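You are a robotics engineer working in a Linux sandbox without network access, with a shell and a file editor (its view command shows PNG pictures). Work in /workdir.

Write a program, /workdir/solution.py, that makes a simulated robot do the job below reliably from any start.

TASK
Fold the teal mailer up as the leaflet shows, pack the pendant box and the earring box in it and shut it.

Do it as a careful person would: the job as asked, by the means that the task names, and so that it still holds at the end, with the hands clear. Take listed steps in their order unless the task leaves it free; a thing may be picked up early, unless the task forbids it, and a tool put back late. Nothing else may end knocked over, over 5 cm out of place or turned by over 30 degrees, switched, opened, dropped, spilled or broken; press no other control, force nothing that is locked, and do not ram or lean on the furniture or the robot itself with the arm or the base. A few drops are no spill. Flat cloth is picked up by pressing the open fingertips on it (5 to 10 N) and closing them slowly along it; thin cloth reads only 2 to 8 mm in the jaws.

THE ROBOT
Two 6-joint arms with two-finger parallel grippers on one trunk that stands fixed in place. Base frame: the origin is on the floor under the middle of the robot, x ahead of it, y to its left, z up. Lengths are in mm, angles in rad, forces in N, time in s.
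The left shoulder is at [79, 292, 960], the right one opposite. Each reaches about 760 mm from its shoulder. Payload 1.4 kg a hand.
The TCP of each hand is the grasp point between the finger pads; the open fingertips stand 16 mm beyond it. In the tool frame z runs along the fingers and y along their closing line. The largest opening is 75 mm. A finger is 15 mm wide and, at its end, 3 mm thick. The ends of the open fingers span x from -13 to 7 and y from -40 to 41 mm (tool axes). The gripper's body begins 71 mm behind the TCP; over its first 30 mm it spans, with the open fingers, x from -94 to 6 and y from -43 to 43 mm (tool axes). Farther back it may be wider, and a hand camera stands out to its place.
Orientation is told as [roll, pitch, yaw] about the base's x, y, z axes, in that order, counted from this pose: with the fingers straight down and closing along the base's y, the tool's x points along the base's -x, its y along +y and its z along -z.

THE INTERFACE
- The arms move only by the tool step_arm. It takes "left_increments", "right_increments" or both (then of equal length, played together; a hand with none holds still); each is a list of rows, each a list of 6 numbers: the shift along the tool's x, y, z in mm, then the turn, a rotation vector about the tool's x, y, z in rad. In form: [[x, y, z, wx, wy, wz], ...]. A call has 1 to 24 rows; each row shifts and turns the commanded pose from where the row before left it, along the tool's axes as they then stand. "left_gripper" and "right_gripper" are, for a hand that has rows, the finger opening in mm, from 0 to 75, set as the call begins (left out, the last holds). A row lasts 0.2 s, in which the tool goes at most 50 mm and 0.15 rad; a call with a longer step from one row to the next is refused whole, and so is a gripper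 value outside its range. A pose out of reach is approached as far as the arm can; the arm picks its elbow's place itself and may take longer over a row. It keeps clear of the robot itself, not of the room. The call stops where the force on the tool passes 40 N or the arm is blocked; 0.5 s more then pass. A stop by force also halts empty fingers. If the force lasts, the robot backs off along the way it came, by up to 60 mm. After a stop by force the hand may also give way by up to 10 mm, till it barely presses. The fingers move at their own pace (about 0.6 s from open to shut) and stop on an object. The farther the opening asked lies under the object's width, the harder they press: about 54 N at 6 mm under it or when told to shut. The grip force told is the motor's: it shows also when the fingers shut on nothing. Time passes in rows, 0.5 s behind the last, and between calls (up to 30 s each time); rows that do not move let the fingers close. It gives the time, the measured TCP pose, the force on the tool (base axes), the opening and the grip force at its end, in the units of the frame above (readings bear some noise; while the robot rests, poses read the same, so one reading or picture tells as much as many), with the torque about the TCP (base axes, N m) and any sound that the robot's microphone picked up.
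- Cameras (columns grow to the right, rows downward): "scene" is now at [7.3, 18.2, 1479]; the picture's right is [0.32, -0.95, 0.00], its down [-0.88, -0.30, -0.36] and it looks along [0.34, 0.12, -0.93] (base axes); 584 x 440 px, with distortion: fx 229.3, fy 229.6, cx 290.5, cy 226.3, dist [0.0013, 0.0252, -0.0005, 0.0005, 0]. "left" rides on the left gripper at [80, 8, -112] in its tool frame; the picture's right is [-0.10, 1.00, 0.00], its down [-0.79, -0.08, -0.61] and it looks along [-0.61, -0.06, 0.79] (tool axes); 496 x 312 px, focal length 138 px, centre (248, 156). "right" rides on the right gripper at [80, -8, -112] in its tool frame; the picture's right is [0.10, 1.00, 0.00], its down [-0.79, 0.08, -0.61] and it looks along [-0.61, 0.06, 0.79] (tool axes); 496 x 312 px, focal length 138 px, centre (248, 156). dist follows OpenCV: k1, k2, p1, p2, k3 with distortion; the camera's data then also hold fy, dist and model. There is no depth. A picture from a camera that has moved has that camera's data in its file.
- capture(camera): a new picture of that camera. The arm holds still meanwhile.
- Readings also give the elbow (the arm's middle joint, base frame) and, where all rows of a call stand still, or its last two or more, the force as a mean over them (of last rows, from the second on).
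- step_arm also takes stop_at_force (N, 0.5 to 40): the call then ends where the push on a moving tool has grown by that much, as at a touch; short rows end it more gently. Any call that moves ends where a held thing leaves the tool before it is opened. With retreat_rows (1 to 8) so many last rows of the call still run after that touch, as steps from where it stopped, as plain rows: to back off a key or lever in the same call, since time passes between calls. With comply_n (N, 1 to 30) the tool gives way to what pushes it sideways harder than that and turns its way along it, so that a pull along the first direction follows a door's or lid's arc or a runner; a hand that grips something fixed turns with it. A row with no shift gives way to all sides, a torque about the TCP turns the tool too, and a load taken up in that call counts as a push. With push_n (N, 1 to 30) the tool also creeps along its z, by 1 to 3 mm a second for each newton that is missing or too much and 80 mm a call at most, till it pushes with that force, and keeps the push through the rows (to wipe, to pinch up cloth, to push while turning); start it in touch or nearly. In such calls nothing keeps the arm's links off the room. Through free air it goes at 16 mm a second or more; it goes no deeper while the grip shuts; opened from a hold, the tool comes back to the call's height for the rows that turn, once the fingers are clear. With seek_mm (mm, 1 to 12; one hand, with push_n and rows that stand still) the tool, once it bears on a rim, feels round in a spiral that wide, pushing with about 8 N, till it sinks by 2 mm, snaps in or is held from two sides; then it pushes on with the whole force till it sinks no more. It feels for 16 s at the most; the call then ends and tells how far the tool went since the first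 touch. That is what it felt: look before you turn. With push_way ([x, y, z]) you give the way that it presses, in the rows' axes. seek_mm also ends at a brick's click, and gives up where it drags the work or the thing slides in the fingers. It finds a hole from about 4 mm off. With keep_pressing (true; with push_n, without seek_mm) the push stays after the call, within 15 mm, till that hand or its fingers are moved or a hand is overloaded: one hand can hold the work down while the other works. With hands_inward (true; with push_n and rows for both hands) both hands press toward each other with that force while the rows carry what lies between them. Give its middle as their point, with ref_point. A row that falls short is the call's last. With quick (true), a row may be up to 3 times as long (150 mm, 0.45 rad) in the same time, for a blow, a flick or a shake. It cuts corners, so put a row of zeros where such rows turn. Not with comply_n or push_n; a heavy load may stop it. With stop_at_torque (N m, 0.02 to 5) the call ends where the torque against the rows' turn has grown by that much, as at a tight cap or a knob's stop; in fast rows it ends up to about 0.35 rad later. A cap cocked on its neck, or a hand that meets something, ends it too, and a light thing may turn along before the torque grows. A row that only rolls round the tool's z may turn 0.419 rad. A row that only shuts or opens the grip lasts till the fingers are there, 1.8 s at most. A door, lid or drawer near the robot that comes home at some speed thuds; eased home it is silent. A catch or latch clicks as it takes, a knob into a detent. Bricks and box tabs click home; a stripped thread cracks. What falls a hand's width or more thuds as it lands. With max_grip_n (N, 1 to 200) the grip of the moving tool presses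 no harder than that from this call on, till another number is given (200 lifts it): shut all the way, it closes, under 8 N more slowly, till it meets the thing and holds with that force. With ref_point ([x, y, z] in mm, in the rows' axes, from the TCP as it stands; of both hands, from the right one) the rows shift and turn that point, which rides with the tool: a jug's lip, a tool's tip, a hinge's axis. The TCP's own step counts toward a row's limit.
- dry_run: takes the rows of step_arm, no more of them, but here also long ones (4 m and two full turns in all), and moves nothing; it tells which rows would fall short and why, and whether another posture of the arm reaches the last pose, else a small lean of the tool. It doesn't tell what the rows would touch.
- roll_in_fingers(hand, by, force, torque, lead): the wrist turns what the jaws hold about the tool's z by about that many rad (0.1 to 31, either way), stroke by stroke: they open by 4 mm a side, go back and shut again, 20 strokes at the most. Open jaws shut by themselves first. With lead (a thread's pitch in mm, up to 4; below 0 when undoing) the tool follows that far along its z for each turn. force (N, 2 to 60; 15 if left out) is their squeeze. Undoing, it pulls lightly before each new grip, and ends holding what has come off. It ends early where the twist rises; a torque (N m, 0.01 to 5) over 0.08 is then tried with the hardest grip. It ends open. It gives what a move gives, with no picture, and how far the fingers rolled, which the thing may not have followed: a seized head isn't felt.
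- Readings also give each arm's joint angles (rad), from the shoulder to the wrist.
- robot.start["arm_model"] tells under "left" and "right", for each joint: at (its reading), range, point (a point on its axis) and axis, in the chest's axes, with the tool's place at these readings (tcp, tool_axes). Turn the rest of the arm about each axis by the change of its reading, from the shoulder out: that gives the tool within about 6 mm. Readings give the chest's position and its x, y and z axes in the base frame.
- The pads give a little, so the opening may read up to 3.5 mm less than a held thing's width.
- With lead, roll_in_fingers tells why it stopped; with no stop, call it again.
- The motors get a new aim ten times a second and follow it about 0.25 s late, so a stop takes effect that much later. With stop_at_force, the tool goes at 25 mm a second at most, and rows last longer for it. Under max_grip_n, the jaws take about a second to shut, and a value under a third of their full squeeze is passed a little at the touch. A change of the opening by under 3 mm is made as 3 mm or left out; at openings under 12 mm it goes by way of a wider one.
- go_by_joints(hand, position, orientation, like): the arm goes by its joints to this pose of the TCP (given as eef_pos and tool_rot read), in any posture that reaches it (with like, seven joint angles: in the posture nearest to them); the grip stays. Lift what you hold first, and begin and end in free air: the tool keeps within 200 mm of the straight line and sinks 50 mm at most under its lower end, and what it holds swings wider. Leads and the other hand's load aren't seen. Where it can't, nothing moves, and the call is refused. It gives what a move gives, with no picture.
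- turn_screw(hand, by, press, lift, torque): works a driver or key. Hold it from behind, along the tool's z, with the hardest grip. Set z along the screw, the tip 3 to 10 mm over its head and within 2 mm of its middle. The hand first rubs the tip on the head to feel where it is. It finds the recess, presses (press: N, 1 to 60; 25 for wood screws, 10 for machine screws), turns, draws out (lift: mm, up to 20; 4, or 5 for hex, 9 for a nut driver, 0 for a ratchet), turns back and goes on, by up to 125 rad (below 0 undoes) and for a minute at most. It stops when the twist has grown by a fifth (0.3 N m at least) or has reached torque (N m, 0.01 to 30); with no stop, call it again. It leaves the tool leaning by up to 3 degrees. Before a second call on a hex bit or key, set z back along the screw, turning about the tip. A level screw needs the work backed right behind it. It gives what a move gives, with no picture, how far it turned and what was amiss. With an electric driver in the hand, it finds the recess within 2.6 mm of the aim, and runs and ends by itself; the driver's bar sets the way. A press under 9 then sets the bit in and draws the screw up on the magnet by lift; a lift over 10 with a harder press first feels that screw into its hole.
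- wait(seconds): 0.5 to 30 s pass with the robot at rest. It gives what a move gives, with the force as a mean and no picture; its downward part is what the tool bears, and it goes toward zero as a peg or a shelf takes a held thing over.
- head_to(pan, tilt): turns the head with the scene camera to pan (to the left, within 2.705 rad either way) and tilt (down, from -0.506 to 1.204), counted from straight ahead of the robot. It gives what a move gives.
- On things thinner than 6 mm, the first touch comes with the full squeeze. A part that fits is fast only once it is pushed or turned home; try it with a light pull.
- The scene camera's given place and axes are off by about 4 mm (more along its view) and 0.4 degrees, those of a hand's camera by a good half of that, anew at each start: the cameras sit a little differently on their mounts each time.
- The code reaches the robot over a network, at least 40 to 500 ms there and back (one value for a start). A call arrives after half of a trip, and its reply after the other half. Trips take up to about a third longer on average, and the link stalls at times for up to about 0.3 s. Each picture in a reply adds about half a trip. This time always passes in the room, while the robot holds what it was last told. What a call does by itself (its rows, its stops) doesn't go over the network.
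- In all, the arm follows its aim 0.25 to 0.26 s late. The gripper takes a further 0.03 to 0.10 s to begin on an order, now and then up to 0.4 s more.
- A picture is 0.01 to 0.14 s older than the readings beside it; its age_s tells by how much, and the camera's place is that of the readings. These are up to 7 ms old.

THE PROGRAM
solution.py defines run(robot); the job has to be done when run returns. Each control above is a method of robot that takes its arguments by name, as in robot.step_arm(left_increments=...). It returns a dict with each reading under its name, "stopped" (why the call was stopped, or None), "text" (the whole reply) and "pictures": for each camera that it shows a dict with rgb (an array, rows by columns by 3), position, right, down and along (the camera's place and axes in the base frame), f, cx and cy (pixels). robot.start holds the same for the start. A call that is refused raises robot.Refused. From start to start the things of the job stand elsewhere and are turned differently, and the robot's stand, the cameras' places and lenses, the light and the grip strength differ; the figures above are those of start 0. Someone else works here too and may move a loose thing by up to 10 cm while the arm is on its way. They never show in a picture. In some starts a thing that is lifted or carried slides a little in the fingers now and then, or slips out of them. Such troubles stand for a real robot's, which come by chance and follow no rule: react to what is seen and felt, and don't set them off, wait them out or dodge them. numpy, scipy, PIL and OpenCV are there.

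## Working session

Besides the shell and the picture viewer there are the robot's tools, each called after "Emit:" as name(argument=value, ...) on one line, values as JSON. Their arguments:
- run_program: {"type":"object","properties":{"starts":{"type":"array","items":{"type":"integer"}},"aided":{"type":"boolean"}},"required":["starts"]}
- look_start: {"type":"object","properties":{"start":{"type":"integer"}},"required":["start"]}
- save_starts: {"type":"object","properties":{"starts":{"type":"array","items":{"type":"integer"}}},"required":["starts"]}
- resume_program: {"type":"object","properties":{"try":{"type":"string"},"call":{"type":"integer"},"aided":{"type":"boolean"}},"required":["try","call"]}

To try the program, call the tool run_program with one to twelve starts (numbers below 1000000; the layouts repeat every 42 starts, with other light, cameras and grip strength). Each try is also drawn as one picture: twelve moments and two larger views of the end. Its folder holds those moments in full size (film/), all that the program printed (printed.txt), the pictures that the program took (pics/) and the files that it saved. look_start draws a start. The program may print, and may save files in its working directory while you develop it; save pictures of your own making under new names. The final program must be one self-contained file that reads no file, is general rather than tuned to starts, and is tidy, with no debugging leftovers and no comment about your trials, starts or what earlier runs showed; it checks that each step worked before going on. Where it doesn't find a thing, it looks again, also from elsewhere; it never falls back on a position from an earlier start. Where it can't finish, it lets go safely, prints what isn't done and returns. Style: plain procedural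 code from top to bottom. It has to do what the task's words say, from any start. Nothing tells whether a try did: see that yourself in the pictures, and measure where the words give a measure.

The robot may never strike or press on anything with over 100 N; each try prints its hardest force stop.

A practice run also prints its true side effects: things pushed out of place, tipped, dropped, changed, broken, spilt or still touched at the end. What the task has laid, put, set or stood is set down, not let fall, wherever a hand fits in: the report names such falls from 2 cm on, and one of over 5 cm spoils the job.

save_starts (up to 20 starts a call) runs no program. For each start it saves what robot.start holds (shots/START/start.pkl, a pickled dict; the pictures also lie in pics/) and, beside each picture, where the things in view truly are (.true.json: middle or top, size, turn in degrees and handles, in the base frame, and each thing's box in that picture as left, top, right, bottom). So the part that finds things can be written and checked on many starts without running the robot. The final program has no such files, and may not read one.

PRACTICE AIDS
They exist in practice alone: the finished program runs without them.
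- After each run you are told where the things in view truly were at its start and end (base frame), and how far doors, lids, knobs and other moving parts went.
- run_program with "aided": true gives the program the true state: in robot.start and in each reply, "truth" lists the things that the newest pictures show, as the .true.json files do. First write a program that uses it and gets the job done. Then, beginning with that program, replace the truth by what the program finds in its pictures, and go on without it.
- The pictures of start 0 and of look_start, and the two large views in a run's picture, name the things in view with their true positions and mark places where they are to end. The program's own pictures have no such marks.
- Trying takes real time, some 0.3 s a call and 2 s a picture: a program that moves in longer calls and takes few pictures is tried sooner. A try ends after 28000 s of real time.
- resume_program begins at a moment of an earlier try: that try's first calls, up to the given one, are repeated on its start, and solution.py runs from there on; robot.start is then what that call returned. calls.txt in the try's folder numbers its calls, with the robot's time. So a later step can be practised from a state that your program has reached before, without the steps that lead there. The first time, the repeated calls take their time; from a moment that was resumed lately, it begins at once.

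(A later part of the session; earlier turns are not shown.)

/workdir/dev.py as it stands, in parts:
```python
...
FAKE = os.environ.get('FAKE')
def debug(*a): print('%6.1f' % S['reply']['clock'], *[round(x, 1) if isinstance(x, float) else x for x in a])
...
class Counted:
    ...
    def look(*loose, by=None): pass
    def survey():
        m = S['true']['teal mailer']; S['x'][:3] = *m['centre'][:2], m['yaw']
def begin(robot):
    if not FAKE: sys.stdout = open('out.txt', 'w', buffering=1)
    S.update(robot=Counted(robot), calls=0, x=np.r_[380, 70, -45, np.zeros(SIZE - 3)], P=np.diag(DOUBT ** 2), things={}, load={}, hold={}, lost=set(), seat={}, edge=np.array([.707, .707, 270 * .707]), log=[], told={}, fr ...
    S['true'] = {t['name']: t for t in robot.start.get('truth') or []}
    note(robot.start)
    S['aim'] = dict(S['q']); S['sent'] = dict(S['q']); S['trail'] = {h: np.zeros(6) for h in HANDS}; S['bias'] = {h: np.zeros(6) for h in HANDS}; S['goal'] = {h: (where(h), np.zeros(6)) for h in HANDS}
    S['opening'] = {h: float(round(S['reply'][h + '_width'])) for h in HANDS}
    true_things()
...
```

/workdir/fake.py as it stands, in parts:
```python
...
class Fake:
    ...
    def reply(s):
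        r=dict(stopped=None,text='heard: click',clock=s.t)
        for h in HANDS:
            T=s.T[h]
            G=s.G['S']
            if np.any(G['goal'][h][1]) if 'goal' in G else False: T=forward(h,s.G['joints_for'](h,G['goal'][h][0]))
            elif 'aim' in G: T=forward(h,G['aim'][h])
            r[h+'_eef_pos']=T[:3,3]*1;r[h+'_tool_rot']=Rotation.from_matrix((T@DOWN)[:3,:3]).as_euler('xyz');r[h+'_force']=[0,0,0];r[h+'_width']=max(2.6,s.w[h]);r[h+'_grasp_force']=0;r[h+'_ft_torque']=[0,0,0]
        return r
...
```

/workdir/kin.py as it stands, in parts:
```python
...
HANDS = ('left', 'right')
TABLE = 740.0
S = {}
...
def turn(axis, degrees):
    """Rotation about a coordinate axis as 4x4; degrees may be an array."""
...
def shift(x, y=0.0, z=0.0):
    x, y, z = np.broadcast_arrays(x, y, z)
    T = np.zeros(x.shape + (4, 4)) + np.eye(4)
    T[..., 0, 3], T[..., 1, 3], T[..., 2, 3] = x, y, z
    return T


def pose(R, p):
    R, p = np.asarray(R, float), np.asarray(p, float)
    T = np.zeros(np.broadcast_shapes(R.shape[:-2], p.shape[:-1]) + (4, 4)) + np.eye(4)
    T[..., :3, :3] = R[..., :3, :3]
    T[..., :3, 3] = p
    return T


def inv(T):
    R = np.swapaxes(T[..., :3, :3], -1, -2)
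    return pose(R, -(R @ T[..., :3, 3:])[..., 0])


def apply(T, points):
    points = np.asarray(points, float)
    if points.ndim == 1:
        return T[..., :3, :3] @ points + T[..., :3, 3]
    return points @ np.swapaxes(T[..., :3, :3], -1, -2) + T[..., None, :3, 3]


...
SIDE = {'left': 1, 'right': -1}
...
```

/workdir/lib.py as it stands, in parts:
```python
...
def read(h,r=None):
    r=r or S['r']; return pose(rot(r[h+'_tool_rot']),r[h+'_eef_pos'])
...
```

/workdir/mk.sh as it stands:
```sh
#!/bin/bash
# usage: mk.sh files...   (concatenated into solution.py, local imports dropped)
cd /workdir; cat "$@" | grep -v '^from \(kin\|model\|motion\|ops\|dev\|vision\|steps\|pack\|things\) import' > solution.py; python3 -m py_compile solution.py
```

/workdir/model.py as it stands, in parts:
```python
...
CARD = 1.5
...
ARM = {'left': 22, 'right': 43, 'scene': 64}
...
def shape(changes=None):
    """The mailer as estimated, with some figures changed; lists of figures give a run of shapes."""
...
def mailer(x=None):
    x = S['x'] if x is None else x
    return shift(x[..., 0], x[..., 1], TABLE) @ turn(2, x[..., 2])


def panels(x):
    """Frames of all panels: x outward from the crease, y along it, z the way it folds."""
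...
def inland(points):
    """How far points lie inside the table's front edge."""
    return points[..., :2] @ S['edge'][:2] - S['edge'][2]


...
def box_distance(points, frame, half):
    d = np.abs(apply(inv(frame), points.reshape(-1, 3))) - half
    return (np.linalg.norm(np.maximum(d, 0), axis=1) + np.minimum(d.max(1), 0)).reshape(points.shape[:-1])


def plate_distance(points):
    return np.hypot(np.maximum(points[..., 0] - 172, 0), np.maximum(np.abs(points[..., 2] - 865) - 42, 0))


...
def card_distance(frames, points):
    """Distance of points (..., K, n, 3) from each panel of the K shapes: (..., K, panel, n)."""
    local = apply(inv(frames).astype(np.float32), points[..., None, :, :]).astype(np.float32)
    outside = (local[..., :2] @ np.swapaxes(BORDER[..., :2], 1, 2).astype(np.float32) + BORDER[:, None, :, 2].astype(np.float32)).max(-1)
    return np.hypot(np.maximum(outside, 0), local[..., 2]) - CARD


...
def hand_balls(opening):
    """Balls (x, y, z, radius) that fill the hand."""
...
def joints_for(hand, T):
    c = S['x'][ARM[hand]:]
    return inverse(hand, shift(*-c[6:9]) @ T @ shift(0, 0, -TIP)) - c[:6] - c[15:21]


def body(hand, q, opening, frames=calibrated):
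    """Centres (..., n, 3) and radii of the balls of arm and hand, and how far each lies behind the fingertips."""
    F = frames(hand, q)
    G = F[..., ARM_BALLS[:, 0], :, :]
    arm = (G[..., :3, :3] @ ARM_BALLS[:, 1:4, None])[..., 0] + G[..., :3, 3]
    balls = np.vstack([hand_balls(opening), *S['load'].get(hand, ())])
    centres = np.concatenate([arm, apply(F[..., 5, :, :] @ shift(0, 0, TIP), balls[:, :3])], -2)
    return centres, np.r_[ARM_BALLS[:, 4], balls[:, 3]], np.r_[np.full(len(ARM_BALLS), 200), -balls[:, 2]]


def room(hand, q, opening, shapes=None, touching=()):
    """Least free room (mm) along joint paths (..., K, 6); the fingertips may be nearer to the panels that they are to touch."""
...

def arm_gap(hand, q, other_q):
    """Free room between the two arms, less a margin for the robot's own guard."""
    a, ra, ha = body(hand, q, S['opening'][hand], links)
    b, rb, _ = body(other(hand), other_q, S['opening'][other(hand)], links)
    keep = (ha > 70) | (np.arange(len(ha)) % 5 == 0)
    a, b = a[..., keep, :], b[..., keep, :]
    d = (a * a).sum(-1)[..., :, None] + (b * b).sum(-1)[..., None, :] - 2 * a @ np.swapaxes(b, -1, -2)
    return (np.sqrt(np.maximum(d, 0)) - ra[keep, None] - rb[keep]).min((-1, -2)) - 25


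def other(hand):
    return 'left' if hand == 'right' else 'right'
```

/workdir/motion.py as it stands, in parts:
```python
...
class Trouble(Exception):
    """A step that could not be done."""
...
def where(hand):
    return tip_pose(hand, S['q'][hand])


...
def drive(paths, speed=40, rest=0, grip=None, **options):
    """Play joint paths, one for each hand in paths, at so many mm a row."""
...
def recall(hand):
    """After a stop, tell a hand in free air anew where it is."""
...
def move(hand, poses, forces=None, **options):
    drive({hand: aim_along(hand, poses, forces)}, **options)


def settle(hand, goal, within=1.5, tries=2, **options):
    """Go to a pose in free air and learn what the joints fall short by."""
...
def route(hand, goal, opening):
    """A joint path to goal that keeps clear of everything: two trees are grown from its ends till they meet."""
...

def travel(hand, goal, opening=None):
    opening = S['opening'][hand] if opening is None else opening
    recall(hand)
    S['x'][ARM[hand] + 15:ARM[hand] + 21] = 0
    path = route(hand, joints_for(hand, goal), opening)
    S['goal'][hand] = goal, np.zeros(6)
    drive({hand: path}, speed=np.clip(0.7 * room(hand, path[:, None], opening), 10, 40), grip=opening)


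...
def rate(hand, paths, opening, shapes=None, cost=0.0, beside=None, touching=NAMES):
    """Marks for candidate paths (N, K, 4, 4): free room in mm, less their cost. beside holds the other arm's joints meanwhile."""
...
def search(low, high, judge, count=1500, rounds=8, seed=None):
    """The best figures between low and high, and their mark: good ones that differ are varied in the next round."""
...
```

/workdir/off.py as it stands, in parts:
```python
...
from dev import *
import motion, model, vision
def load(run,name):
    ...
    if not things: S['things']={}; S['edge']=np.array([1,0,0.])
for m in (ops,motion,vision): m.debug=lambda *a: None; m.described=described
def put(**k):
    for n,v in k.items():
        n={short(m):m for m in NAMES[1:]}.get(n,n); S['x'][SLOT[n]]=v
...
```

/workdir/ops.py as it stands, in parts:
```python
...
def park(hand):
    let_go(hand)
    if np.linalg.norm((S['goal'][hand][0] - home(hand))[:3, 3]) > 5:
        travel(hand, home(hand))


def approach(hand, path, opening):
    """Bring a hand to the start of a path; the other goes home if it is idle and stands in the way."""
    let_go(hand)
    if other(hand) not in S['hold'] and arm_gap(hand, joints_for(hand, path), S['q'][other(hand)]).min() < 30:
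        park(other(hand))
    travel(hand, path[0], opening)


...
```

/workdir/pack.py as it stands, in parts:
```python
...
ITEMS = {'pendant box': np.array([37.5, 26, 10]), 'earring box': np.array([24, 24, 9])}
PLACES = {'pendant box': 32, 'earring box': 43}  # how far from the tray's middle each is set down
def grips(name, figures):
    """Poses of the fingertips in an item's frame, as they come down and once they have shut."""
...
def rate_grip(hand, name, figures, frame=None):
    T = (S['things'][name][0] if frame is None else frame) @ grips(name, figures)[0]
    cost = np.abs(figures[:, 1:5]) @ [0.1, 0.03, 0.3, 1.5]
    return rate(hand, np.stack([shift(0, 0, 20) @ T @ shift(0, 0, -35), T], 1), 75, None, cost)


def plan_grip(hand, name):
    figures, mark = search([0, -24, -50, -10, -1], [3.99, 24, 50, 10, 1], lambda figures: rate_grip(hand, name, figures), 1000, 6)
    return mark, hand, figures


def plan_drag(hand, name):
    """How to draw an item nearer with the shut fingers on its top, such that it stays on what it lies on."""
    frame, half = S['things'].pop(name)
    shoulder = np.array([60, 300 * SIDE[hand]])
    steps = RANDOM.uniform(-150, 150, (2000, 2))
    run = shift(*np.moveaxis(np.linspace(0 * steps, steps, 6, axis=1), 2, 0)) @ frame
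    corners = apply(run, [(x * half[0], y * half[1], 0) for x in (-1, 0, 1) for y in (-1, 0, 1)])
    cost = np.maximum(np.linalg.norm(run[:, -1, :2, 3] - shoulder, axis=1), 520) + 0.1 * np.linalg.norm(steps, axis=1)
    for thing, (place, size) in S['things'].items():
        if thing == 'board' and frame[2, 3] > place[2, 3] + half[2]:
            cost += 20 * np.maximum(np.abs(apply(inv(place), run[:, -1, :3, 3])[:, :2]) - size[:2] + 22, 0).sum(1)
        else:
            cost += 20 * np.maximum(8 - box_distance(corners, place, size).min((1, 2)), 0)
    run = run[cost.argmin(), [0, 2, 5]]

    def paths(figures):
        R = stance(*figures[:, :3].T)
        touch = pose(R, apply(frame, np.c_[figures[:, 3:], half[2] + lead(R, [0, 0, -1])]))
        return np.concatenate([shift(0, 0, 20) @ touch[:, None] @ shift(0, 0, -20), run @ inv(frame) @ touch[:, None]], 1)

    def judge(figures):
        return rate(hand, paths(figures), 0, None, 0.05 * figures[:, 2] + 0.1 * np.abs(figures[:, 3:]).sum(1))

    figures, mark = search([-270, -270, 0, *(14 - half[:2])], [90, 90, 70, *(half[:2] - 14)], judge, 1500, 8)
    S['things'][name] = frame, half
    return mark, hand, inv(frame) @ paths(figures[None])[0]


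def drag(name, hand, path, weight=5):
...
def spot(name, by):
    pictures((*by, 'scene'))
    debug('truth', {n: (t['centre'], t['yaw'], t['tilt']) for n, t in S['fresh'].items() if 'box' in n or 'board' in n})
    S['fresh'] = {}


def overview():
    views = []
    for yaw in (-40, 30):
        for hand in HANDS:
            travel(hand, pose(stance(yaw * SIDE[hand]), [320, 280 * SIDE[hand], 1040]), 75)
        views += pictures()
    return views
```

```bash
cd /workdir && python3 - <<'E'
s=open('pack.py').read()
s=s.replace('''def plan_drag(''','''def lowering(T):
    """The way of the fingertips down to where they set an item down."""
    return np.stack([shift(0, 0, 15) @ T @ shift(0, 0, -75), T @ shift(0, 0, -35), T], -3)


def plan_put(hand, name, held, sides):
    """Where to set an item down that is held so: on one of these sides of the tray, or with none, on the table.
    Gives the mark and the item's pose in the mailer's frame."""
    half, quarter = ITEMS[name], np.degrees(np.arctan2(-held[0, 1], held[1, 1]))

    def frames(figures):
        a, b, c = figures.T
        if not sides:
            return shift(a, b, TABLE + half[2]) @ turn(2, c)
        side = np.where(a > 0, sides[0], sides[-1])
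        return mailer() @ shift(side * PLACES[name], 0, 2 * CARD + half[2] + half[0] * np.abs(np.sin(np.radians(b)))) @ turn(1, b) @ turn(2, 180 * (c > 0) - quarter)

    def judge(figures):
        F = frames(figures)
        if sides:
            return rate(hand, lowering(F @ held), 2 * half[1] - 10, None, 0.25 * np.abs(figures[:, 1]) - 2 * (figures[:, 0] > 0))
        middle = F[:, :3, 3]
        free = np.min([inland(middle), card_distance(panels(shape()), middle).min(0) - 40, plate_distance(middle + [0, 0, 100]) - 60]
                      + [box_distance(middle, *thing) for key, thing in S['things'].items() if key != name], 0)
        cost = np.maximum(65 - free, 0) + 0.05 * np.abs(np.linalg.norm(middle[:, :2] - [60, 300 * SIDE[hand]], axis=1) - 450)
        return rate(hand, lowering(F @ held), 2 * half[1], None, cost + 0.01 * np.linalg.norm(middle - S['things'][name][0][:3, 3], axis=1))

    low, high = ([-1, -13, -1], [1, 13, 1]) if sides else ([220, -500, -180], [650, 400, 180])
    figures, mark = search(low, high, judge, 100 if sides else 3000, 3 if sides else 6)
    return mark, inv(mailer()) @ frames(figures[None])[0]


def pick(name, hand, figures):
    """Take an item by two opposite sides and lift it."""
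    half = ITEMS[name]
    touch, held = (T[0] for T in grips(name, figures[None]))
    T = S['things'][name][0] @ touch
    approach(hand, np.array([shift(0, 0, 20) @ T @ shift(0, 0, -35), T]), 75)
    spot(name, [hand])
    frame = S['things'][name][0]
    if np.linalg.norm((frame @ touch - T)[:3, 3]) > 18:
        raise Trouble('the %s has been moved' % name)
    T = frame @ touch
    settle(hand, shift(0, 0, 12) @ T @ shift(0, 0, -18))
    move(hand, T, speed=8)
    move(hand, T, grip=0, max_grip_n=30, rest=6)
    debug('pick', name, (where(hand) - T)[:3, 3], S['reply'][hand + '_force'], S['reply'][hand + '_width'], S['reply'][hand + '_grasp_force'])
    S['opening'][hand] = 2 * half[1]
    del S['things'][name]
    spots = [(x, y, 0) for x in np.linspace(-1, 1, 4) * (half[0] - 8) for y in np.linspace(-1, 1, 3) * (half[1] - 8)]
    S['load'][hand] = np.c_[apply(inv(held), spots), np.full(len(spots), 11)]
    move(hand, [shift(0, 0, 15) @ T, shift(0, 0, 30) @ T @ shift(0, 0, -25)], speed=10)
    return held


def put(name, hand, held, place):
    """Set the held item down at this pose in the mailer's frame."""
    def check():
        if abs(S['reply'][hand + '_width'] - S['opening'][hand] + 1) > 6:
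            raise Trouble('the %s is not between the fingers' % name)

    check()
    T = mailer() @ place @ held
    approach(hand, lowering(T), None)
    check()
    look(by=[hand])
    above, near, T = lowering(mailer() @ place @ held)
    settle(hand, above)
    move(hand, [near, T, T], [[0, 0, 0], [0, 0, 0], [0, 0, -1.5]], speed=9)
    debug('put', name, (where(hand) - T)[:3, 3], S['reply'][hand + '_force'], S['reply'][hand + '_width'])
    move(hand, T, grip=S['opening'][hand] + 7, max_grip_n=200, rest=2)
    del S['load'][hand]
    move(hand, [near, above], speed=12)
    S['things'][name] = pose(turn(2, np.degrees(np.arctan2(*(mailer() @ place)[1::-1, 0]))), (mailer() @ place)[:3, 3]), ITEMS[name]
    spot(name, [hand])


def plan_drag(''')
open('pack.py','w').write(s)
s=open('model.py').read()
s=s.replace("balls = np.vstack([hand_balls(opening), *S['load'].get(hand, ())])","balls = np.vstack([hand_balls(opening), *S['load'].get(hand, [])])")
open('model.py','w').write(s)
s=open('motion.py').read()
s=s.replace('''def travel(hand, goal, opening=None):
    opening = S['opening'][hand] if opening is None else opening
    recall(hand)
    S['x'][ARM[hand] + 15:ARM[hand] + 21] = 0
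    path = route(hand, joints_for(hand, goal), opening)
    S['goal'][hand] = goal, np.zeros(6)
    drive({hand: path}, speed=np.clip(0.7 * room(hand, path[:, None], opening), 10, 40), grip=opening)''','''def travel(hand, goal, grip=None):
    opening = S['opening'][hand] if grip is None else grip
    recall(hand)
    S['x'][ARM[hand] + 15:ARM[hand] + 21] = 0
    path = route(hand, joints_for(hand, goal), opening)
    S['goal'][hand] = goal, np.zeros(6)
    drive({hand: path}, speed=np.clip(0.7 * room(hand, path[:, None], opening), 10, 40), grip=grip)''')
open('motion.py','w').write(s)
s=open('off.py').read()
s=s.replace("def put(**k)","def seta(**k)").replace("import motion, model, vision","import motion, model, vision, pack").replace("(ops,motion,vision)","(ops,motion,vision,pack)")
open('off.py','w').write(s)
s=open('tmp/p2.py').read()
s=s.replace("put(","seta(")
open('tmp/p2.py','w').write(s)
s=open('fake.py').read()
s=s.replace("r[h+'_width']=max(2.6,s.w[h])","r[h+'_width']=max(2.6,s.w[h],G['opening'][h] if G.get('load',{}).get(h) is not None else 0)")
open('fake.py','w').write(s)
s=open('pack.py').read()
s=s.replace('''    debug('truth', {n: (t['centre'], t['yaw'], t['tilt']) for n, t in S['fresh'].items() if 'box' in n or 'board' in n})
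''','''    debug('truth', {n: (t['centre'], t['yaw'], t['tilt']) for n, t in S['fresh'].items() if 'box' in n or 'board' in n}, S['things'][name][0][:3, 3])
    if name in S['fresh'] and not FAKE: t = S['fresh'][name]; S['things'][name] = shift(*t['centre']) @ turn(2, t['yaw']), ITEMS[name]
''')
open('pack.py','w').write(s)
E
cat > x3.py <<'E'
from dev import *
def job(robot):
    begin(robot)
    keep = S['things']; S['things'] = {}
    overview()
    S['things'] = keep
    survey()
    for h in HANDS: park(h)
    S['edge'][2] = .707 * (S['x'][0] + S['x'][1]) - 110
    if S['things']['board'][0][0, 3] < 510: S['edge'] = np.array([1, 0, 230.])
    names = sorted(ITEMS, key=lambda n: np.linalg.norm(S['things'][n][0][:2, 3] - [60, -300]))
    for n in names:
        mark, hand, f = plan_grip('right', n)
        debug('grip', n, mark, f)
        if mark < 3:
            mark, hand, path = plan_drag('right', n)
            debug('drag', n, mark, (path[-1] - path[1])[:3, 3])
            drag(n, hand, path)
            mark, hand, f = plan_grip('right', n)
            debug('grip', n, mark, f)
        if mark > -8:
            mark, place = plan_put(hand, n, grips(n, f[None])[1][0], ())
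            debug('place', mark, (mailer() @ place)[:3, 3])
            put(n, hand, pick(n, hand, f), place)
    park('right'); spot(n, ['right'])
E
./mk.sh kin.py model.py motion.py vision.py ops.py pack.py dev.py x3.py && for n in 39 1 20 37 4 3; do python3 fake.py $n | grep -v truth| cut -c1-200; done
```

```text
  25.0 grip earring box 9.3 [  3.7   1.5 -42.2  -0.1  -0.2]
  25.0 place 6.5 [ 640.5 -214.1  749. ]
  32.8 pick earring box [ 0. -0.  0.] [0, 0, 0] 2.6 0
Traceback (most recent call last):
  File "solution.py", line 1837, in run
    try: job(robot)
         ~~~^^^^^^^
  File "solution.py", line 1865, in job
    put(n, hand, pick(n, hand, f), place)
    ~~~^^^^^^^^^^^^^^^^^^^^^^^^^^^^^^^^^^
  File "solution.py", line 1662, in put
    approach(hand, lowering(T), None)
    ~~~~~~~~^^^^^^^^^^^^^^^^^^^^^^^^^
  File "solution.py", line 889, in approach
    if other(hand) not in S['hold'] and arm_gap(hand, joints_for(hand, path), S['q'][other(hand)]).min() < 30:
                                        ~~~~~~~^^^^^^^^^^^^^^^^^^^^^^^^^^^^^^^^^^^^^^^^^^^^^^^^^^^
  File "solution.py", line 310, in arm_gap
    a, b = a[..., keep, :], b[..., keep, :]
                            ~^^^^^^^^^^^^^^
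IndexError: boolean index did not match indexed array along axis 0; size of axis is 85 but size of corresponding boolean axis is 97
  34.7 == 19 
  34.7 END real 1 cpu 2
calls 11 cpu 2
  23.2 grip earring box 9.8 [  4.   -0.1 -36.8   0.1   0. ]
  23.2 place 8.9 [ 600.7 -272.3  749. ]
  30.8 pick earring box [0. 0. 0.] [0, 0, 0] 2.6 0
Traceback (most recent call last):
  File "solution.py", line 1837, in run
    try: job(robot)
         ~~~^^^^^^^
  File "solution.py", line 1865, in job
    put(n, hand, pick(n, hand, f), place)
    ~~~^^^^^^^^^^^^^^^^^^^^^^^^^^^^^^^^^^
  File "solution.py", line 1662, in put
    approach(hand, lowering(T), None)
    ~~~~~~~~^^^^^^^^^^^^^^^^^^^^^^^^^
  File "solution.py", line 889, in approach
    if other(hand) not in S['hold'] and arm_gap(hand, joints_for(hand, path), S['q'][other(hand)]).min() < 30:
                                        ~~~~~~~^^^^^^^^^^^^^^^^^^^^^^^^^^^^^^^^^^^^^^^^^^^^^^^^^^^
  File "solution.py", line 310, in arm_gap
    a, b = a[..., keep, :], b[..., keep, :]
                            ~^^^^^^^^^^^^^^
IndexError: boolean index did not match indexed array along axis 0; size of axis is 85 but size of corresponding boolean axis is 97
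  32.7 == 19 
  32.7 END real 1 cpu 1
calls 11 cpu 1
  25.0 grip pendant box 5.7 [  0.5  20.9 -49.4   0.5  -0.7]
  25.0 place -20.2 [297.8 293.6 750. ]
  33.2 pick pendant box [-0.  0. -0.] [0, 0, 0] 2.6 0
Traceback (most recent call last):
  File "solution.py", line 1837, in run
    try: job(robot)
         ~~~^^^^^^^
  File "solution.py", line 1865, in job
    put(n, hand, pick(n, hand, f), place)
    ~~~^^^^^^^^^^^^^^^^^^^^^^^^^^^^^^^^^^
  File "solution.py", line 1662, in put
    approach(hand, lowering(T), None)
    ~~~~~~~~^^^^^^^^^^^^^^^^^^^^^^^^^
  File "solution.py", line 889, in approach
    if other(hand) not in S['hold'] and arm_gap(hand, joints_for(hand, path), S['q'][other(hand)]).min() < 30:
                                        ~~~~~~~^^^^^^^^^^^^^^^^^^^^^^^^^^^^^^^^^^^^^^^^^^^^^^^^^^^
  File "solution.py", line 310, in arm_gap
    a, b = a[..., keep, :], b[..., keep, :]
                            ~^^^^^^^^^^^^^^
IndexError: boolean index did not match indexed array along axis 0; size of axis is 85 but size of corresponding boolean axis is 97
  35.1 == 19 
  35.1 END real 1 cpu 2
calls 11 cpu 2
  23.2 grip earring box 10.2 [  3.4   0.2 -24.5   0.   -0. ]
  23.2 place 5.3 [ 624.1 -172.6  749. ]
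  30.8 pick earring box [0. 0. 0.] [0, 0, 0] 2.6 0
Traceback (most recent call last):
  File "solution.py", line 1837, in run
    try: job(robot)
         ~~~^^^^^^^
  File "solution.py", line 1865, in job
    put(n, hand, pick(n, hand, f), place)
    ~~~^^^^^^^^^^^^^^^^^^^^^^^^^^^^^^^^^^
  File "solution.py", line 1662, in put
    approach(hand, lowering(T), None)
    ~~~~~~~~^^^^^^^^^^^^^^^^^^^^^^^^^
  File "solution.py", line 889, in approach
    if other(hand) not in S['hold'] and arm_gap(hand, joints_for(hand, path), S['q'][other(hand)]).min() < 30:
                                        ~~~~~~~^^^^^^^^^^^^^^^^^^^^^^^^^^^^^^^^^^^^^^^^^^^^^^^^^^^
  File "solution.py", line 310, in arm_gap
    a, b = a[..., keep, :], b[..., keep, :]
                            ~^^^^^^^^^^^^^^
IndexError: boolean index did not match indexed array along axis 0; size of axis is 85 but size of corresponding boolean axis is 97
  32.7 == 19 
  32.7 END real 1 cpu 2
calls 11 cpu 1
  23.8 grip earring box 9.3 [  2.4   0.2 -49.   -0.1  -0. ]
  23.8 place -6.8 [ 591.6 -230.6  749. ]
  31.8 pick earring box [-0. -0.  0.] [0, 0, 0] 2.6 0
Traceback (most recent call last):
  File "solution.py", line 1837, in run
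    try: job(robot)
         ~~~^^^^^^^
  File "solution.py", line 1865, in job
    put(n, hand, pick(n, hand, f), place)
    ~~~^^^^^^^^^^^^^^^^^^^^^^^^^^^^^^^^^^
  File "solution.py", line 1662, in put
    approach(hand, lowering(T), None)
    ~~~~~~~~^^^^^^^^^^^^^^^^^^^^^^^^^
  File "solution.py", line 889, in approach
    if other(hand) not in S['hold'] and arm_gap(hand, joints_for(hand, path), S['q'][other(hand)]).min() < 30:
                                        ~~~~~~~^^^^^^^^^^^^^^^^^^^^^^^^^^^^^^^^^^^^^^^^^^^^^^^^^^^
  File "solution.py", line 310, in arm_gap
    a, b = a[..., keep, :], b[..., keep, :]
                            ~^^^^^^^^^^^^^^
IndexError: boolean index did not match indexed array along axis 0; size of axis is 85 but size of corresponding boolean axis is 97
  33.7 == 19 
  33.7 END real 1 cpu 1
calls 11 cpu 1
  23.6 grip pendant box 10.4 [ 2.7 -0.2 11.   0.  -0. ]
  23.6 place 12.8 [ 482.5 -150.8  750. ]
  30.4 pick pendant box [ 0.  0. -0.] [0, 0, 0] 2.6 0
Traceback (most recent call last):
  File "solution.py", line 1837, in run
    try: job(robot)
         ~~~^^^^^^^
  File "solution.py", line 1865, in job
    put(n, hand, pick(n, hand, f), place)
    ~~~^^^^^^^^^^^^^^^^^^^^^^^^^^^^^^^^^^
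  File "solution.py", line 1662, in put
    approach(hand, lowering(T), None)
    ~~~~~~~~^^^^^^^^^^^^^^^^^^^^^^^^^
  File "solution.py", line 889, in approach
    if other(hand) not in S['hold'] and arm_gap(hand, joints_for(hand, path), S['q'][other(hand)]).min() < 30:
                                        ~~~~~~~^^^^^^^^^^^^^^^^^^^^^^^^^^^^^^^^^^^^^^^^^^^^^^^^^^^
  File "solution.py", line 310, in arm_gap
    a, b = a[..., keep, :], b[..., keep, :]
                            ~^^^^^^^^^^^^^^
IndexError: boolean index did not match indexed array along axis 0; size of axis is 85 but size of corresponding boolean axis is 97
  32.3 == 19 
  32.3 END real 1 cpu 2
calls 11 cpu 1
```

```bash
cd /workdir && python3 - <<'E'
s=open('model.py').read()
a=s.index('def arm_gap'); b=s.index('def other')
s=s[:a]+'''def arm_gap(hand, q, other_q):
    """Free room between the two arms, less a margin for the robot's own guard."""
    def coarse(hand, q):
        centres, radii, behind = body(hand, q, S['opening'][hand], links)
        keep = (behind > 70) | (np.arange(len(behind)) % 5 == 0)
        return centres[..., keep, :], radii[keep]

    (a, ra), (b, rb) = coarse(hand, q), coarse(other(hand), other_q)
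    d = (a * a).sum(-1)[..., :, None] + (b * b).sum(-1)[..., None, :] - 2 * a @ np.swapaxes(b, -1, -2)
    return (np.sqrt(np.maximum(d, 0)) - ra[:, None] - rb).min((-1, -2)) - 25


'''+s[b:]
open('model.py','w').write(s)
E
./mk.sh kin.py model.py motion.py vision.py ops.py pack.py dev.py x3.py && for n in 39 1 20 37 4 3 29 22 33 34 2 13; do echo $n; python3 fake.py $n | grep -v 'truth\|==\|END\|calls\|pick\|got\|put'| cut -c1-150|tail -8; done
```

```text
39
  25.0 grip earring box 9.3 [  3.7   1.5 -42.2  -0.1  -0.2]
  25.0 place 6.5 [ 640.5 -214.1  749. ]
  43.8 grip pendant box -767.3 [ 3.  -0.1 -2.1  0.  -0. ]
  43.8 drag pendant box 11.9 [ 17.4 120.5   0. ]
  51.3 drag pendant box [713.7 -33.2 774.4] [713.7 -33.2 774.4] [0, 0, 0]
  58.8 grip pendant box 6.7 [  3.5  18.6 -49.6   8.2  -1. ]
  58.8 place -26.3 [291.7 369.1 750. ]
1
  23.2 grip earring box 9.8 [  4.   -0.1 -36.8   0.1   0. ]
  23.2 place 8.9 [ 600.7 -272.3  749. ]
  42.0 grip pendant box -767.2 [ 2.1  0.1 -0.1  0.  -0. ]
  42.0 drag pendant box 12.4 [-31.4 123.8   0. ]
  47.7 drag pendant box [ 717.1 -149.   774. ] [ 717.1 -149.   774. ] [0, 0, 0]
  55.2 grip pendant box 11.4 [ 2.8 -0.7 10.4  9.1  0. ]
  55.2 place -5.9 [ 522.5 -220.5  750. ]
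20
  25.0 grip pendant box 5.7 [  0.5  20.9 -49.4   0.5  -0.7]
  25.0 place -20.2 [297.8 293.6 750. ]
  47.6 grip earring box -197.6 [ 3.5 11.9 49.3  9.8 -0.4]
  47.6 drag earring box 11.6 [ -43.9 -114.8    0. ]
  55.1 drag earring box [ 768.6 -211.1  772.9] [ 768.6 -211.1  772.9] [0, 0, 0]
  62.4 grip earring box 12.5 [  1.6  -0.9 -35.9  -3.4  -0.1]
  62.4 place -5.6 [ 570.9 -257.   749. ]
37
  23.2 grip earring box 10.2 [  3.4   0.2 -24.5   0.   -0. ]
  23.2 place 5.3 [ 624.1 -172.6  749. ]
  41.6 grip pendant box -767.2 [ 1.2 -0.3  1.2  0.  -0. ]
  41.6 drag pendant box 12.8 [ -7.5 119.5   0. ]
  48.5 drag pendant box [635.2 -24.  773.7] [635.2 -24.  773.7] [0, 0, 0]
  55.8 grip pendant box 12.7 [ 0.4  0.  -1.7 -5.7  0. ]
  55.8 place -31.6 [449.9 -60.8 750. ]
4
  23.8 grip earring box 9.3 [  2.4   0.2 -49.   -0.1  -0. ]
  23.8 place -6.8 [ 591.6 -230.6  749. ]
  43.0 grip pendant box 4.9 [  2.7  15.1 -49.5   0.   -1. ]
  43.0 place -22.8 [ 650.  -301.2  750. ]
3
  23.6 grip pendant box 10.4 [ 2.7 -0.2 11.   0.  -0. ]
  23.6 place 12.8 [ 482.5 -150.8  750. ]
  44.4 grip earring box 10.4 [ 2.6  0.8 -0.1 -0.   0. ]
  44.4 place 13.2 [ 510.4 -276.2  749. ]
29
  23.4 grip earring box 9.7 [  4.   -0.2 -39.6   0.1  -0. ]
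  23.4 place -35.0 [264.6 305.6 749. ]
  44.4 grip pendant box -767.3 [ 2.6 -0.3  0.2 -0.1 -0. ]
  44.4 drag pendant box 11.7 [ 41.7 117.1   0. ]
  54.2 drag pendant box [ 742.7 -151.9  774.8] [ 742.7 -151.9  774.8] [0, 0, 0]
  61.5 grip pendant box 9.1 [  2.4   6.7 -45.2  10.   -0. ]
  61.5 place -34.7 [ 580.8 -191.   750. ]
22
  26.2 grip earring box 9.4 [  3.9  -0.7 -37.5  -0.1  -0.3]
  26.2 place -11.9 [ 650.  -344.3  749. ]
  44.4 grip pendant box -3.9 [  1.4 -24.  -50.   -9.4  -1. ]
  44.4 drag pendant box 12.5 [-23.4 118.1   0. ]
  52.5 drag pendant box [ 725.8 -258.9  774.1] [ 725.8 -258.9  774.1] [0, 0, 0]
  59.8 grip pendant box 12.4 [ 3.5  0.8 20.3  3.4  0.2]
  59.8 place -23.8 [ 544.3 -243.7  750. ]
33
  25.0 grip earring box 9.8 [  4.   -0.2 -36.2   0.1   0. ]
  25.0 place 4.4 [ 650.  -234.5  749. ]
  45.2 grip pendant box 5.1 [  4.   24.  -49.6   0.6  -0.7]
  45.2 place -36.0 [ 590.1 -208.9  750. ]
34
  23.2 grip pendant box 5.5 [  0.7  23.7 -50.    0.1  -0.9]
  23.2 place -39.9 [524.2 -56.9 750. ]
  42.4 grip earring box -1.2 [  1.1  -9.2 -50.   -9.9  -0.9]
  42.4 drag earring box 11.9 [ -36.9 -118.7    0. ]
  48.9 drag earring box [711.  -36.7 773.2] [711.  -36.7 773.2] [0, 0, 0]
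  56.2 grip earring box 10.6 [  0.7  11.3 -42.9   4.1  -0.1]
  56.2 place -33.4 [ 571.2 -130.   749. ]
2
  24.0 grip pendant box 10.4 [ 2.9  0.1  6.5 -0.  -0. ]
  24.0 place 12.8 [ 503.6 -376.8  750. ]
  47.5 grip earring box 10.4 [ 2.6 -0.7  0.7 -0.   0. ]
  47.5 place 12.2 [ 472.4 -481.5  749. ]
13
  26.0 grip pendant box 8.7 [  0.    0.4 -50.    0.2  -0.2]
  26.0 place -14.8 [ 587. -216.  750.]
  46.4 grip earring box 4.7 [  0.    9.9 -50.    0.1  -1. ]
  46.4 place -24.9 [ 650.  -290.3  749. ]
```

```bash
cd /workdir && python3 - <<'E'
s=open('pack.py').read()
s=s.replace("[0.1, 0.03, 0.3, 1.5]","[0.1, 0.03, 0.7, 1.5]")
open('pack.py','w').write(s)
s=open('x3.py').read()
s=s.replace("""            debug('place',""","""            if mark < -7: mark, place = plan_put(hand, n, grips(n, f[None])[1][0], (1 if n == names[1] else -1,))
            if mark < -20: continue
            debug('place',""")
open('x3.py','w').write(s)
E
./mk.sh kin.py model.py motion.py vision.py ops.py pack.py dev.py x3.py && for n in 39 1 20 37 4 3 29 22 33 34 2 13; do echo $n $(python3 fake.py $n | grep -v 'truth\|==\|END\|calls\|pick\|got\|put'| cut -c8-30|tail -8); done
```

```text
39 grip earring box 9.5 [ place 3.5 [ 645.9 -212. grip pendant box -767.4 drag pendant box 11.9 [ drag pendant box [713.7 grip pendant box 5.5 [ place 15.1 [431. 45.7
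1 grip earring box 9.7 [ place 8.9 [ 600.7 -272. grip pendant box -767.6 drag pendant box 12.4 [ drag pendant box [ 717. grip pendant box 9.9 [ place -1.6 [399.7 4.
20 grip pendant box 5.8 [ grip earring box -201.2 drag earring box 11.6 [ drag earring box [ 768. grip earring box 8.4 [ place 15.8 [476.7 -50.
37 grip earring box 10.2 [ place 5.3 [ 624.1 -172. grip pendant box -767.3 drag pendant box 12.8 [ drag pendant box [635.2 grip pendant box 10.8 [ place 2.8 [411.3 127.3
4 grip earring box 9.3 [ place -2.8 [ 591.6 -230 grip pendant box 4.9 [ place 13.9 [371.4 50.2
3 grip pendant box 10.3 [ place 12.5 [ 507.7 -257 grip earring box 10.3 [ place 13.3 [ 485.8 -154
29 grip earring box 9.7 [ grip pendant box -767.2 drag pendant box 11.8 [ drag pendant box [ 743. grip pendant box -767.3
22 grip earring box 9.3 [ place 16.7 [365.6 42.1 grip pendant box -61.9 drag pendant box 12.5 [ drag pendant box [ 725. grip pendant box 11.9 [ place 16.5 [406.4 -20.8
33 grip earring box 9.8 [ place 5.1 [ 650. -236. grip pendant box 4.2 [
34 grip pendant box 5.7 [ grip earring box -137.6 drag earring box 11.8 [ drag earring box [711.4 grip earring box 10.0 [
2 grip pendant box 10.4 [ place 12.8 [ 503.6 -376 grip earring box 10.4 [ place 12.4 [ 473.7 -477
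13 grip pendant box 8.7 [ place 15.8 [361.5 86. grip earring box 4.7 [ place 15.6 [393.2 18.
```

Emit:
run_program(starts=[39,1,20,37,4,3,29,22,33,34,2,13], aided=true)

```text
start 39: the program ran to its end; ended at 176 s after 85 calls; force stops 0; side effects: none; picture: runs/078_start39/film.png
truly, at the start (base frame, mm): teal mailer middle [416.0, 74.0, 741.0], turned -62.0 degrees; pendant box middle [714.0, -33.0, 762.0], turned 119.0 degrees; teal mailer inside top [420.0, 76.0, 743.0], turned -62.0 degrees; earring box middle [634.0, -73.0, 761.0], turned 119.0 degrees; teal mailer left front ear middle [291.0, 134.0, 741.0], turned to -0.0 degrees (shut 90.0, open 0.0); teal mailer left wall top middle [340.0, 214.0, 741.0], turned to -0.0 degrees (shut 90.0, open 0.0); teal mailer left outer wall middle [357.0, 184.0, 741.0], turned to -0.0 degrees (shut 90.0, open 0.0); teal mailer left inner wall middle [324.0, 244.0, 741.0], turned to -0.0 degrees (shut 90.0, open 0.0); teal mailer front wall middle [344.0, 34.0, 741.0], turned to 0.0 degrees (shut 90.0, open 0.0); teal mailer left back ear middle [435.0, 211.0, 741.0], turned to 0.0 degrees (shut 90.0, open 0.0); teal mailer back wall middle [490.0, 113.0, 741.0], turned to -0.0 degrees (shut 90.0, open 0.0); teal mailer left lid wing middle [511.0, 244.0, 741.0], turned to 0.0 degrees (shut 90.0, open 0.0); teal mailer right front ear middle [398.0, -64.0, 741.0], turned to -0.0 degrees (shut 90.0, open 0.0); teal mailer lid middle [561.0, 152.0, 741.0], turned to -0.0 degrees (shut 90.0, open 0.0); teal mailer right outer wall middle [476.0, -36.0, 741.0], turned to -0.0 degrees (shut 90.0, open 0.0); teal mailer right back ear middle [542.0, 14.0, 741.0], turned to 0.0 degrees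 (shut 90.0, open 0.0)
truly, at the end (base frame, mm): teal mailer middle [416.0, 74.0, 741.0], turned -62.0 degrees; pendant box middle [436.0, 47.0, 753.0], turned -67.0 degrees; teal mailer inside top [420.0, 76.0, 743.0], turned -62.0 degrees; earring box middle [645.0, -214.0, 749.0], turned 138.0 degrees; teal mailer left inner wall middle [324.0, 244.0, 742.0], turned to -0.0 degrees (shut 90.0, open 0.0); teal mailer left wall top middle [340.0, 214.0, 742.0], turned to -0.0 degrees (shut 90.0, open 0.0); teal mailer left outer wall middle [357.0, 184.0, 742.0], turned to 0.0 degrees (shut 90.0, open 0.0); teal mailer left back ear middle [435.0, 212.0, 741.0], turned to 0.0 degrees (shut 90.0, open 0.0); teal mailer left front ear middle [291.0, 134.0, 742.0], turned to 0.0 degrees (shut 90.0, open 0.0); teal mailer left lid wing middle [511.0, 244.0, 741.0], turned to 0.0 degrees (shut 90.0, open 0.0); mailer leaflet middle [587.0, 452.0, 873.0], turned -36.0 degrees; teal mailer right front ear middle [398.0, -64.0, 742.0], turned to 0.0 degrees (shut 90.0, open 0.0); teal mailer back wall middle [490.0, 113.0, 741.0], turned to -0.0 degrees (shut 90.0, open 0.0); teal mailer front wall middle [344.0, 34.0, 742.0], turned to 0.0 degrees (shut 90.0, open 0.0); teal mailer right inner wall middle [509.0, -97.0, 742.0], turned to -0.0 degrees (shut 90.0, open 0.0); teal mailer lid middle [561.0, 152.0, 741.0], turned to -0.0 degrees (shut 90.0, open 0.0)
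truly, parts that move: teal mailer left front ear turns from 90 (shut) to 0 (open) degrees: -0 at the start, -0 to -0 on the way, 0 at the end; teal mailer left wall top turns from 90 (shut) to 0 (open) degrees: -0 at the start, -0 to -0 on the way, -0 at the end; teal mailer left outer wall turns from 90 (shut) to 0 (open) degrees: -0 at the start, -0 to -0 on the way, 0 at the end; teal mailer left inner wall turns from 90 (shut) to 0 (open) degrees: -0 at the start, -0 to -0 on the way, -0 at the end; teal mailer front wall turns from 90 (shut) to 0 (open) degrees: 0 at the start, 0 to 0 on the way, 0 at the end; teal mailer left back ear turns from 90 (shut) to 0 (open) degrees: 0 at the start, 0 to 0 on the way, 0 at the end; teal mailer back wall turns from 90 (shut) to 0 (open) degrees: -0 at the start, -0 to -0 on the way, -0 at the end; teal mailer left lid wing turns from 90 (shut) to 0 (open) degrees: 0 at the start, 0 to 0 on the way, 0 at the end

start 1: the program ran to its end; ended at 144 s after 83 calls; force stops 0; side effects: none; picture: runs/078_start1/film.png
truly, at the start (base frame, mm): teal mailer middle [372.0, 20.0, 741.0], turned -30.0 degrees; pendant box middle [717.0, -149.0, 762.0], turned 91.0 degrees; teal mailer inside top [374.0, 24.0, 743.0], turned -30.0 degrees; earring box middle [627.0, -146.0, 761.0], turned 91.0 degrees; teal mailer left back ear middle [314.0, 147.0, 741.0], turned to 0.0 degrees (shut 90.0, open 0.0); teal mailer left outer wall middle [263.0, 83.0, 741.0], turned to -0.0 degrees (shut 90.0, open 0.0); teal mailer back wall middle [413.0, 93.0, 741.0], turned to -0.0 degrees (shut 90.0, open 0.0); teal mailer left wall top middle [233.0, 100.0, 741.0], turned to -0.0 degrees (shut 90.0,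 open 0.0); teal mailer right front ear middle [429.0, -106.0, 741.0], turned to -0.0 degrees (shut 90.0, open 0.0); teal mailer left inner wall middle [203.0, 117.0, 741.0], turned to -0.0 degrees (shut 90.0, open 0.0); teal mailer front wall middle [330.0, -51.0, 741.0], turned to -0.0 degrees (shut 90.0, open 0.0); teal mailer left front ear middle [233.0, 6.0, 741.0], turned to -0.0 degrees (shut 90.0, open 0.0); teal mailer left lid wing middle [362.0, 215.0, 741.0], turned to 0.0 degrees (shut 90.0, open 0.0); teal mailer lid middle [453.0, 163.0, 741.0], turned to -0.0 degrees (shut 90.0, open 0.0); teal mailer right outer wall middle [480.0, -42.0, 741.0], turned to -0.0 degrees (shut 90.0, open 0.0); teal mailer right wall top middle [510.0, -59.0, 741.0], turned to -0.0 degrees (shut 90.0, open 0.0)
truly, at the end (base frame, mm): teal mailer middle [364.0, 23.0, 741.0], turned -32.0 degrees; pendant box middle [393.0, 13.0, 753.0], turned -16.0 degrees; teal mailer inside top [366.0, 27.0, 743.0], turned -32.0 degrees; teal mailer left lid wing middle [360.0, 218.0, 742.0], turned to 0.0 degrees (shut 90.0, open 0.0); teal mailer left back ear middle [311.0, 152.0, 742.0], turned to 0.0 degrees (shut 90.0, open 0.0); teal mailer tuck flap middle [491.0, 230.0, 741.0], turned to -0.0 degrees (shut 90.0, open 0.0); teal mailer lid middle [450.0, 164.0, 741.0], turned to -0.0 degrees (shut 90.0, open 0.0); teal mailer left inner wall middle [199.0, 125.0, 742.0], turned to -0.0 degrees (shut 90.0, open 0.0); teal mailer left wall top middle [228.0, 107.0, 742.0], turned to -0.0 degrees (shut 90.0, open 0.0); teal mailer left outer wall middle [258.0, 89.0, 742.0], turned to 0.0 degrees (shut 90.0, open 0.0); teal mailer right front ear middle [417.0, -105.0,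 742.0], turned to 0.0 degrees (shut 90.0, open 0.0); teal mailer back wall middle [408.0, 94.0, 741.0], turned to 0.0 degrees (shut 90.0, open 0.0); teal mailer front wall middle [321.0, -47.0, 742.0], turned to 0.0 degrees (shut 90.0, open 0.0); mailer leaflet middle [625.0, 415.0, 873.0], turned -34.0 degrees; teal mailer left front ear middle [226.0, 13.0, 742.0], turned to 0.0 degrees (shut 90.0, open 0.0); teal mailer right lid wing middle [540.0, 108.0, 742.0], turned to 0.0 degrees (shut 90.0, open 0.0)
truly, parts that move: teal mailer left back ear turns from 90 (shut) to 0 (open) degrees: 0 at the start, 0 to 0 on the way, 0 at the end; teal mailer left outer wall turns from 90 (shut) to 0 (open) degrees: -0 at the start, -0 to -0 on the way, 0 at the end; teal mailer back wall turns from 90 (shut) to 0 (open) degrees: -0 at the start, -0 to -0 on the way, 0 at the end; teal mailer left wall top turns from 90 (shut) to 0 (open) degrees: -0 at the start, -0 to -0 on the way, -0 at the end; teal mailer right front ear turns from 90 (shut) to 0 (open) degrees: -0 at the start, -0 to -0 on the way, 0 at the end; teal mailer left inner wall turns from 90 (shut) to 0 (open) degrees: -0 at the start, -0 to -0 on the way, -0 at the end; teal mailer front wall turns from 90 (shut) to 0 (open) degrees: -0 at the start, -0 to -0 on the way, 0 at the end; teal mailer left front ear turns from 90 (shut) to 0 (open) degrees: -0 at the start, -0 to -0 on the way, 0 at the end

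start 20: the program ran to its end; ended at 104 s after 45 calls; force stops 0; side effects: none; picture: runs/078_start20/film.png
truly, at the start (base frame, mm): teal mailer middle [436.0, -36.0, 741.0], turned -19.0 degrees; pendant box middle [691.0, -254.0, 762.0], turned -58.0 degrees; teal mailer inside top [437.0, -32.0, 743.0], turned -19.0 degrees; earring box middle [769.0, -211.0, 761.0], turned -58.0 degrees; teal mailer left inner wall middle [253.0, 28.0, 741.0], turned to -0.0 degrees (shut 90.0, open 0.0); teal mailer left wall top middle [285.0, 17.0, 741.0], turned to -0.0 degrees (shut 90.0, open 0.0); teal mailer left outer wall middle [318.0, 5.0, 741.0], turned to -0.0 degrees (shut 90.0, open 0.0); teal mailer left back ear middle [356.0, 78.0, 741.0], turned to 0.0 degrees (shut 90.0, open 0.0); teal mailer left front ear middle [303.0, -76.0, 741.0], turned to -0.0 degrees (shut 90.0, open 0.0); teal mailer left lid wing middle [391.0, 154.0, 741.0], turned to 0.0 degrees (shut 90.0, open 0.0); teal mailer front wall middle [409.0, -114.0, 741.0], turned to 0.0 degrees (shut 90.0, open 0.0); teal mailer back wall middle [463.0, 43.0, 741.0], turned to -0.0 degrees (shut 90.0, open 0.0); teal mailer lid middle [490.0, 119.0, 741.0], turned to -0.0 degrees (shut 90.0, open 0.0); teal mailer right front ear middle [515.0, -150.0, 741.0], turned to -0.0 degrees (shut 90.0, open 0.0); teal mailer tuck flap middle [516.0, 193.0, 741.0], turned to -0.0 degrees (shut 90.0, open 0.0); teal mailer right outer wall middle [554.0, -77.0, 741.0], turned to -0.0 degrees (shut 90.0, open 0.0)
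truly, at the end (base frame, mm): teal mailer middle [436.0, -36.0, 741.0], turned -19.0 degrees; pendant box middle [683.0, -256.0, 762.0], turned -54.0 degrees; teal mailer inside top [437.0, -32.0, 743.0], turned -19.0 degrees; earring box middle [766.0, -210.0, 761.0], turned -57.0 degrees; teal mailer left lid wing middle [391.0, 154.0, 741.0], turned to 0.0 degrees (shut 90.0, open 0.0); teal mailer front wall middle [409.0, -114.0, 741.0], turned to 0.0 degrees (shut 90.0, open 0.0); teal mailer left front ear middle [303.0, -76.0, 741.0], turned to -0.0 degrees (shut 90.0, open 0.0); teal mailer left back ear middle [356.0, 78.0, 741.0], turned to 0.0 degrees (shut 90.0, open 0.0); teal mailer tuck flap middle [516.0, 193.0, 741.0], turned to -0.0 degrees (shut 90.0, open 0.0); teal mailer right front ear middle [515.0, -150.0, 741.0], turned to -0.0 degrees (shut 90.0, open 0.0); teal mailer lid middle [490.0, 119.0, 741.0], turned to -0.0 degrees (shut 90.0, open 0.0); teal mailer left inner wall middle [253.0, 28.0, 741.0], turned to -0.0 degrees (shut 90.0, open 0.0); teal mailer left wall top middle [285.0, 17.0, 741.0], turned to -0.0 degrees (shut 90.0, open 0.0); teal mailer left outer wall middle [318.0, 5.0, 741.0], turned to -0.0 degrees (shut 90.0, open 0.0); teal mailer back wall middle [463.0, 43.0, 741.0], turned to -0.0 degrees (shut 90.0, open 0.0); teal mailer right outer wall middle [554.0, -77.0, 741.0], turned to -0.0 degrees (shut 90.0, open 0.0)
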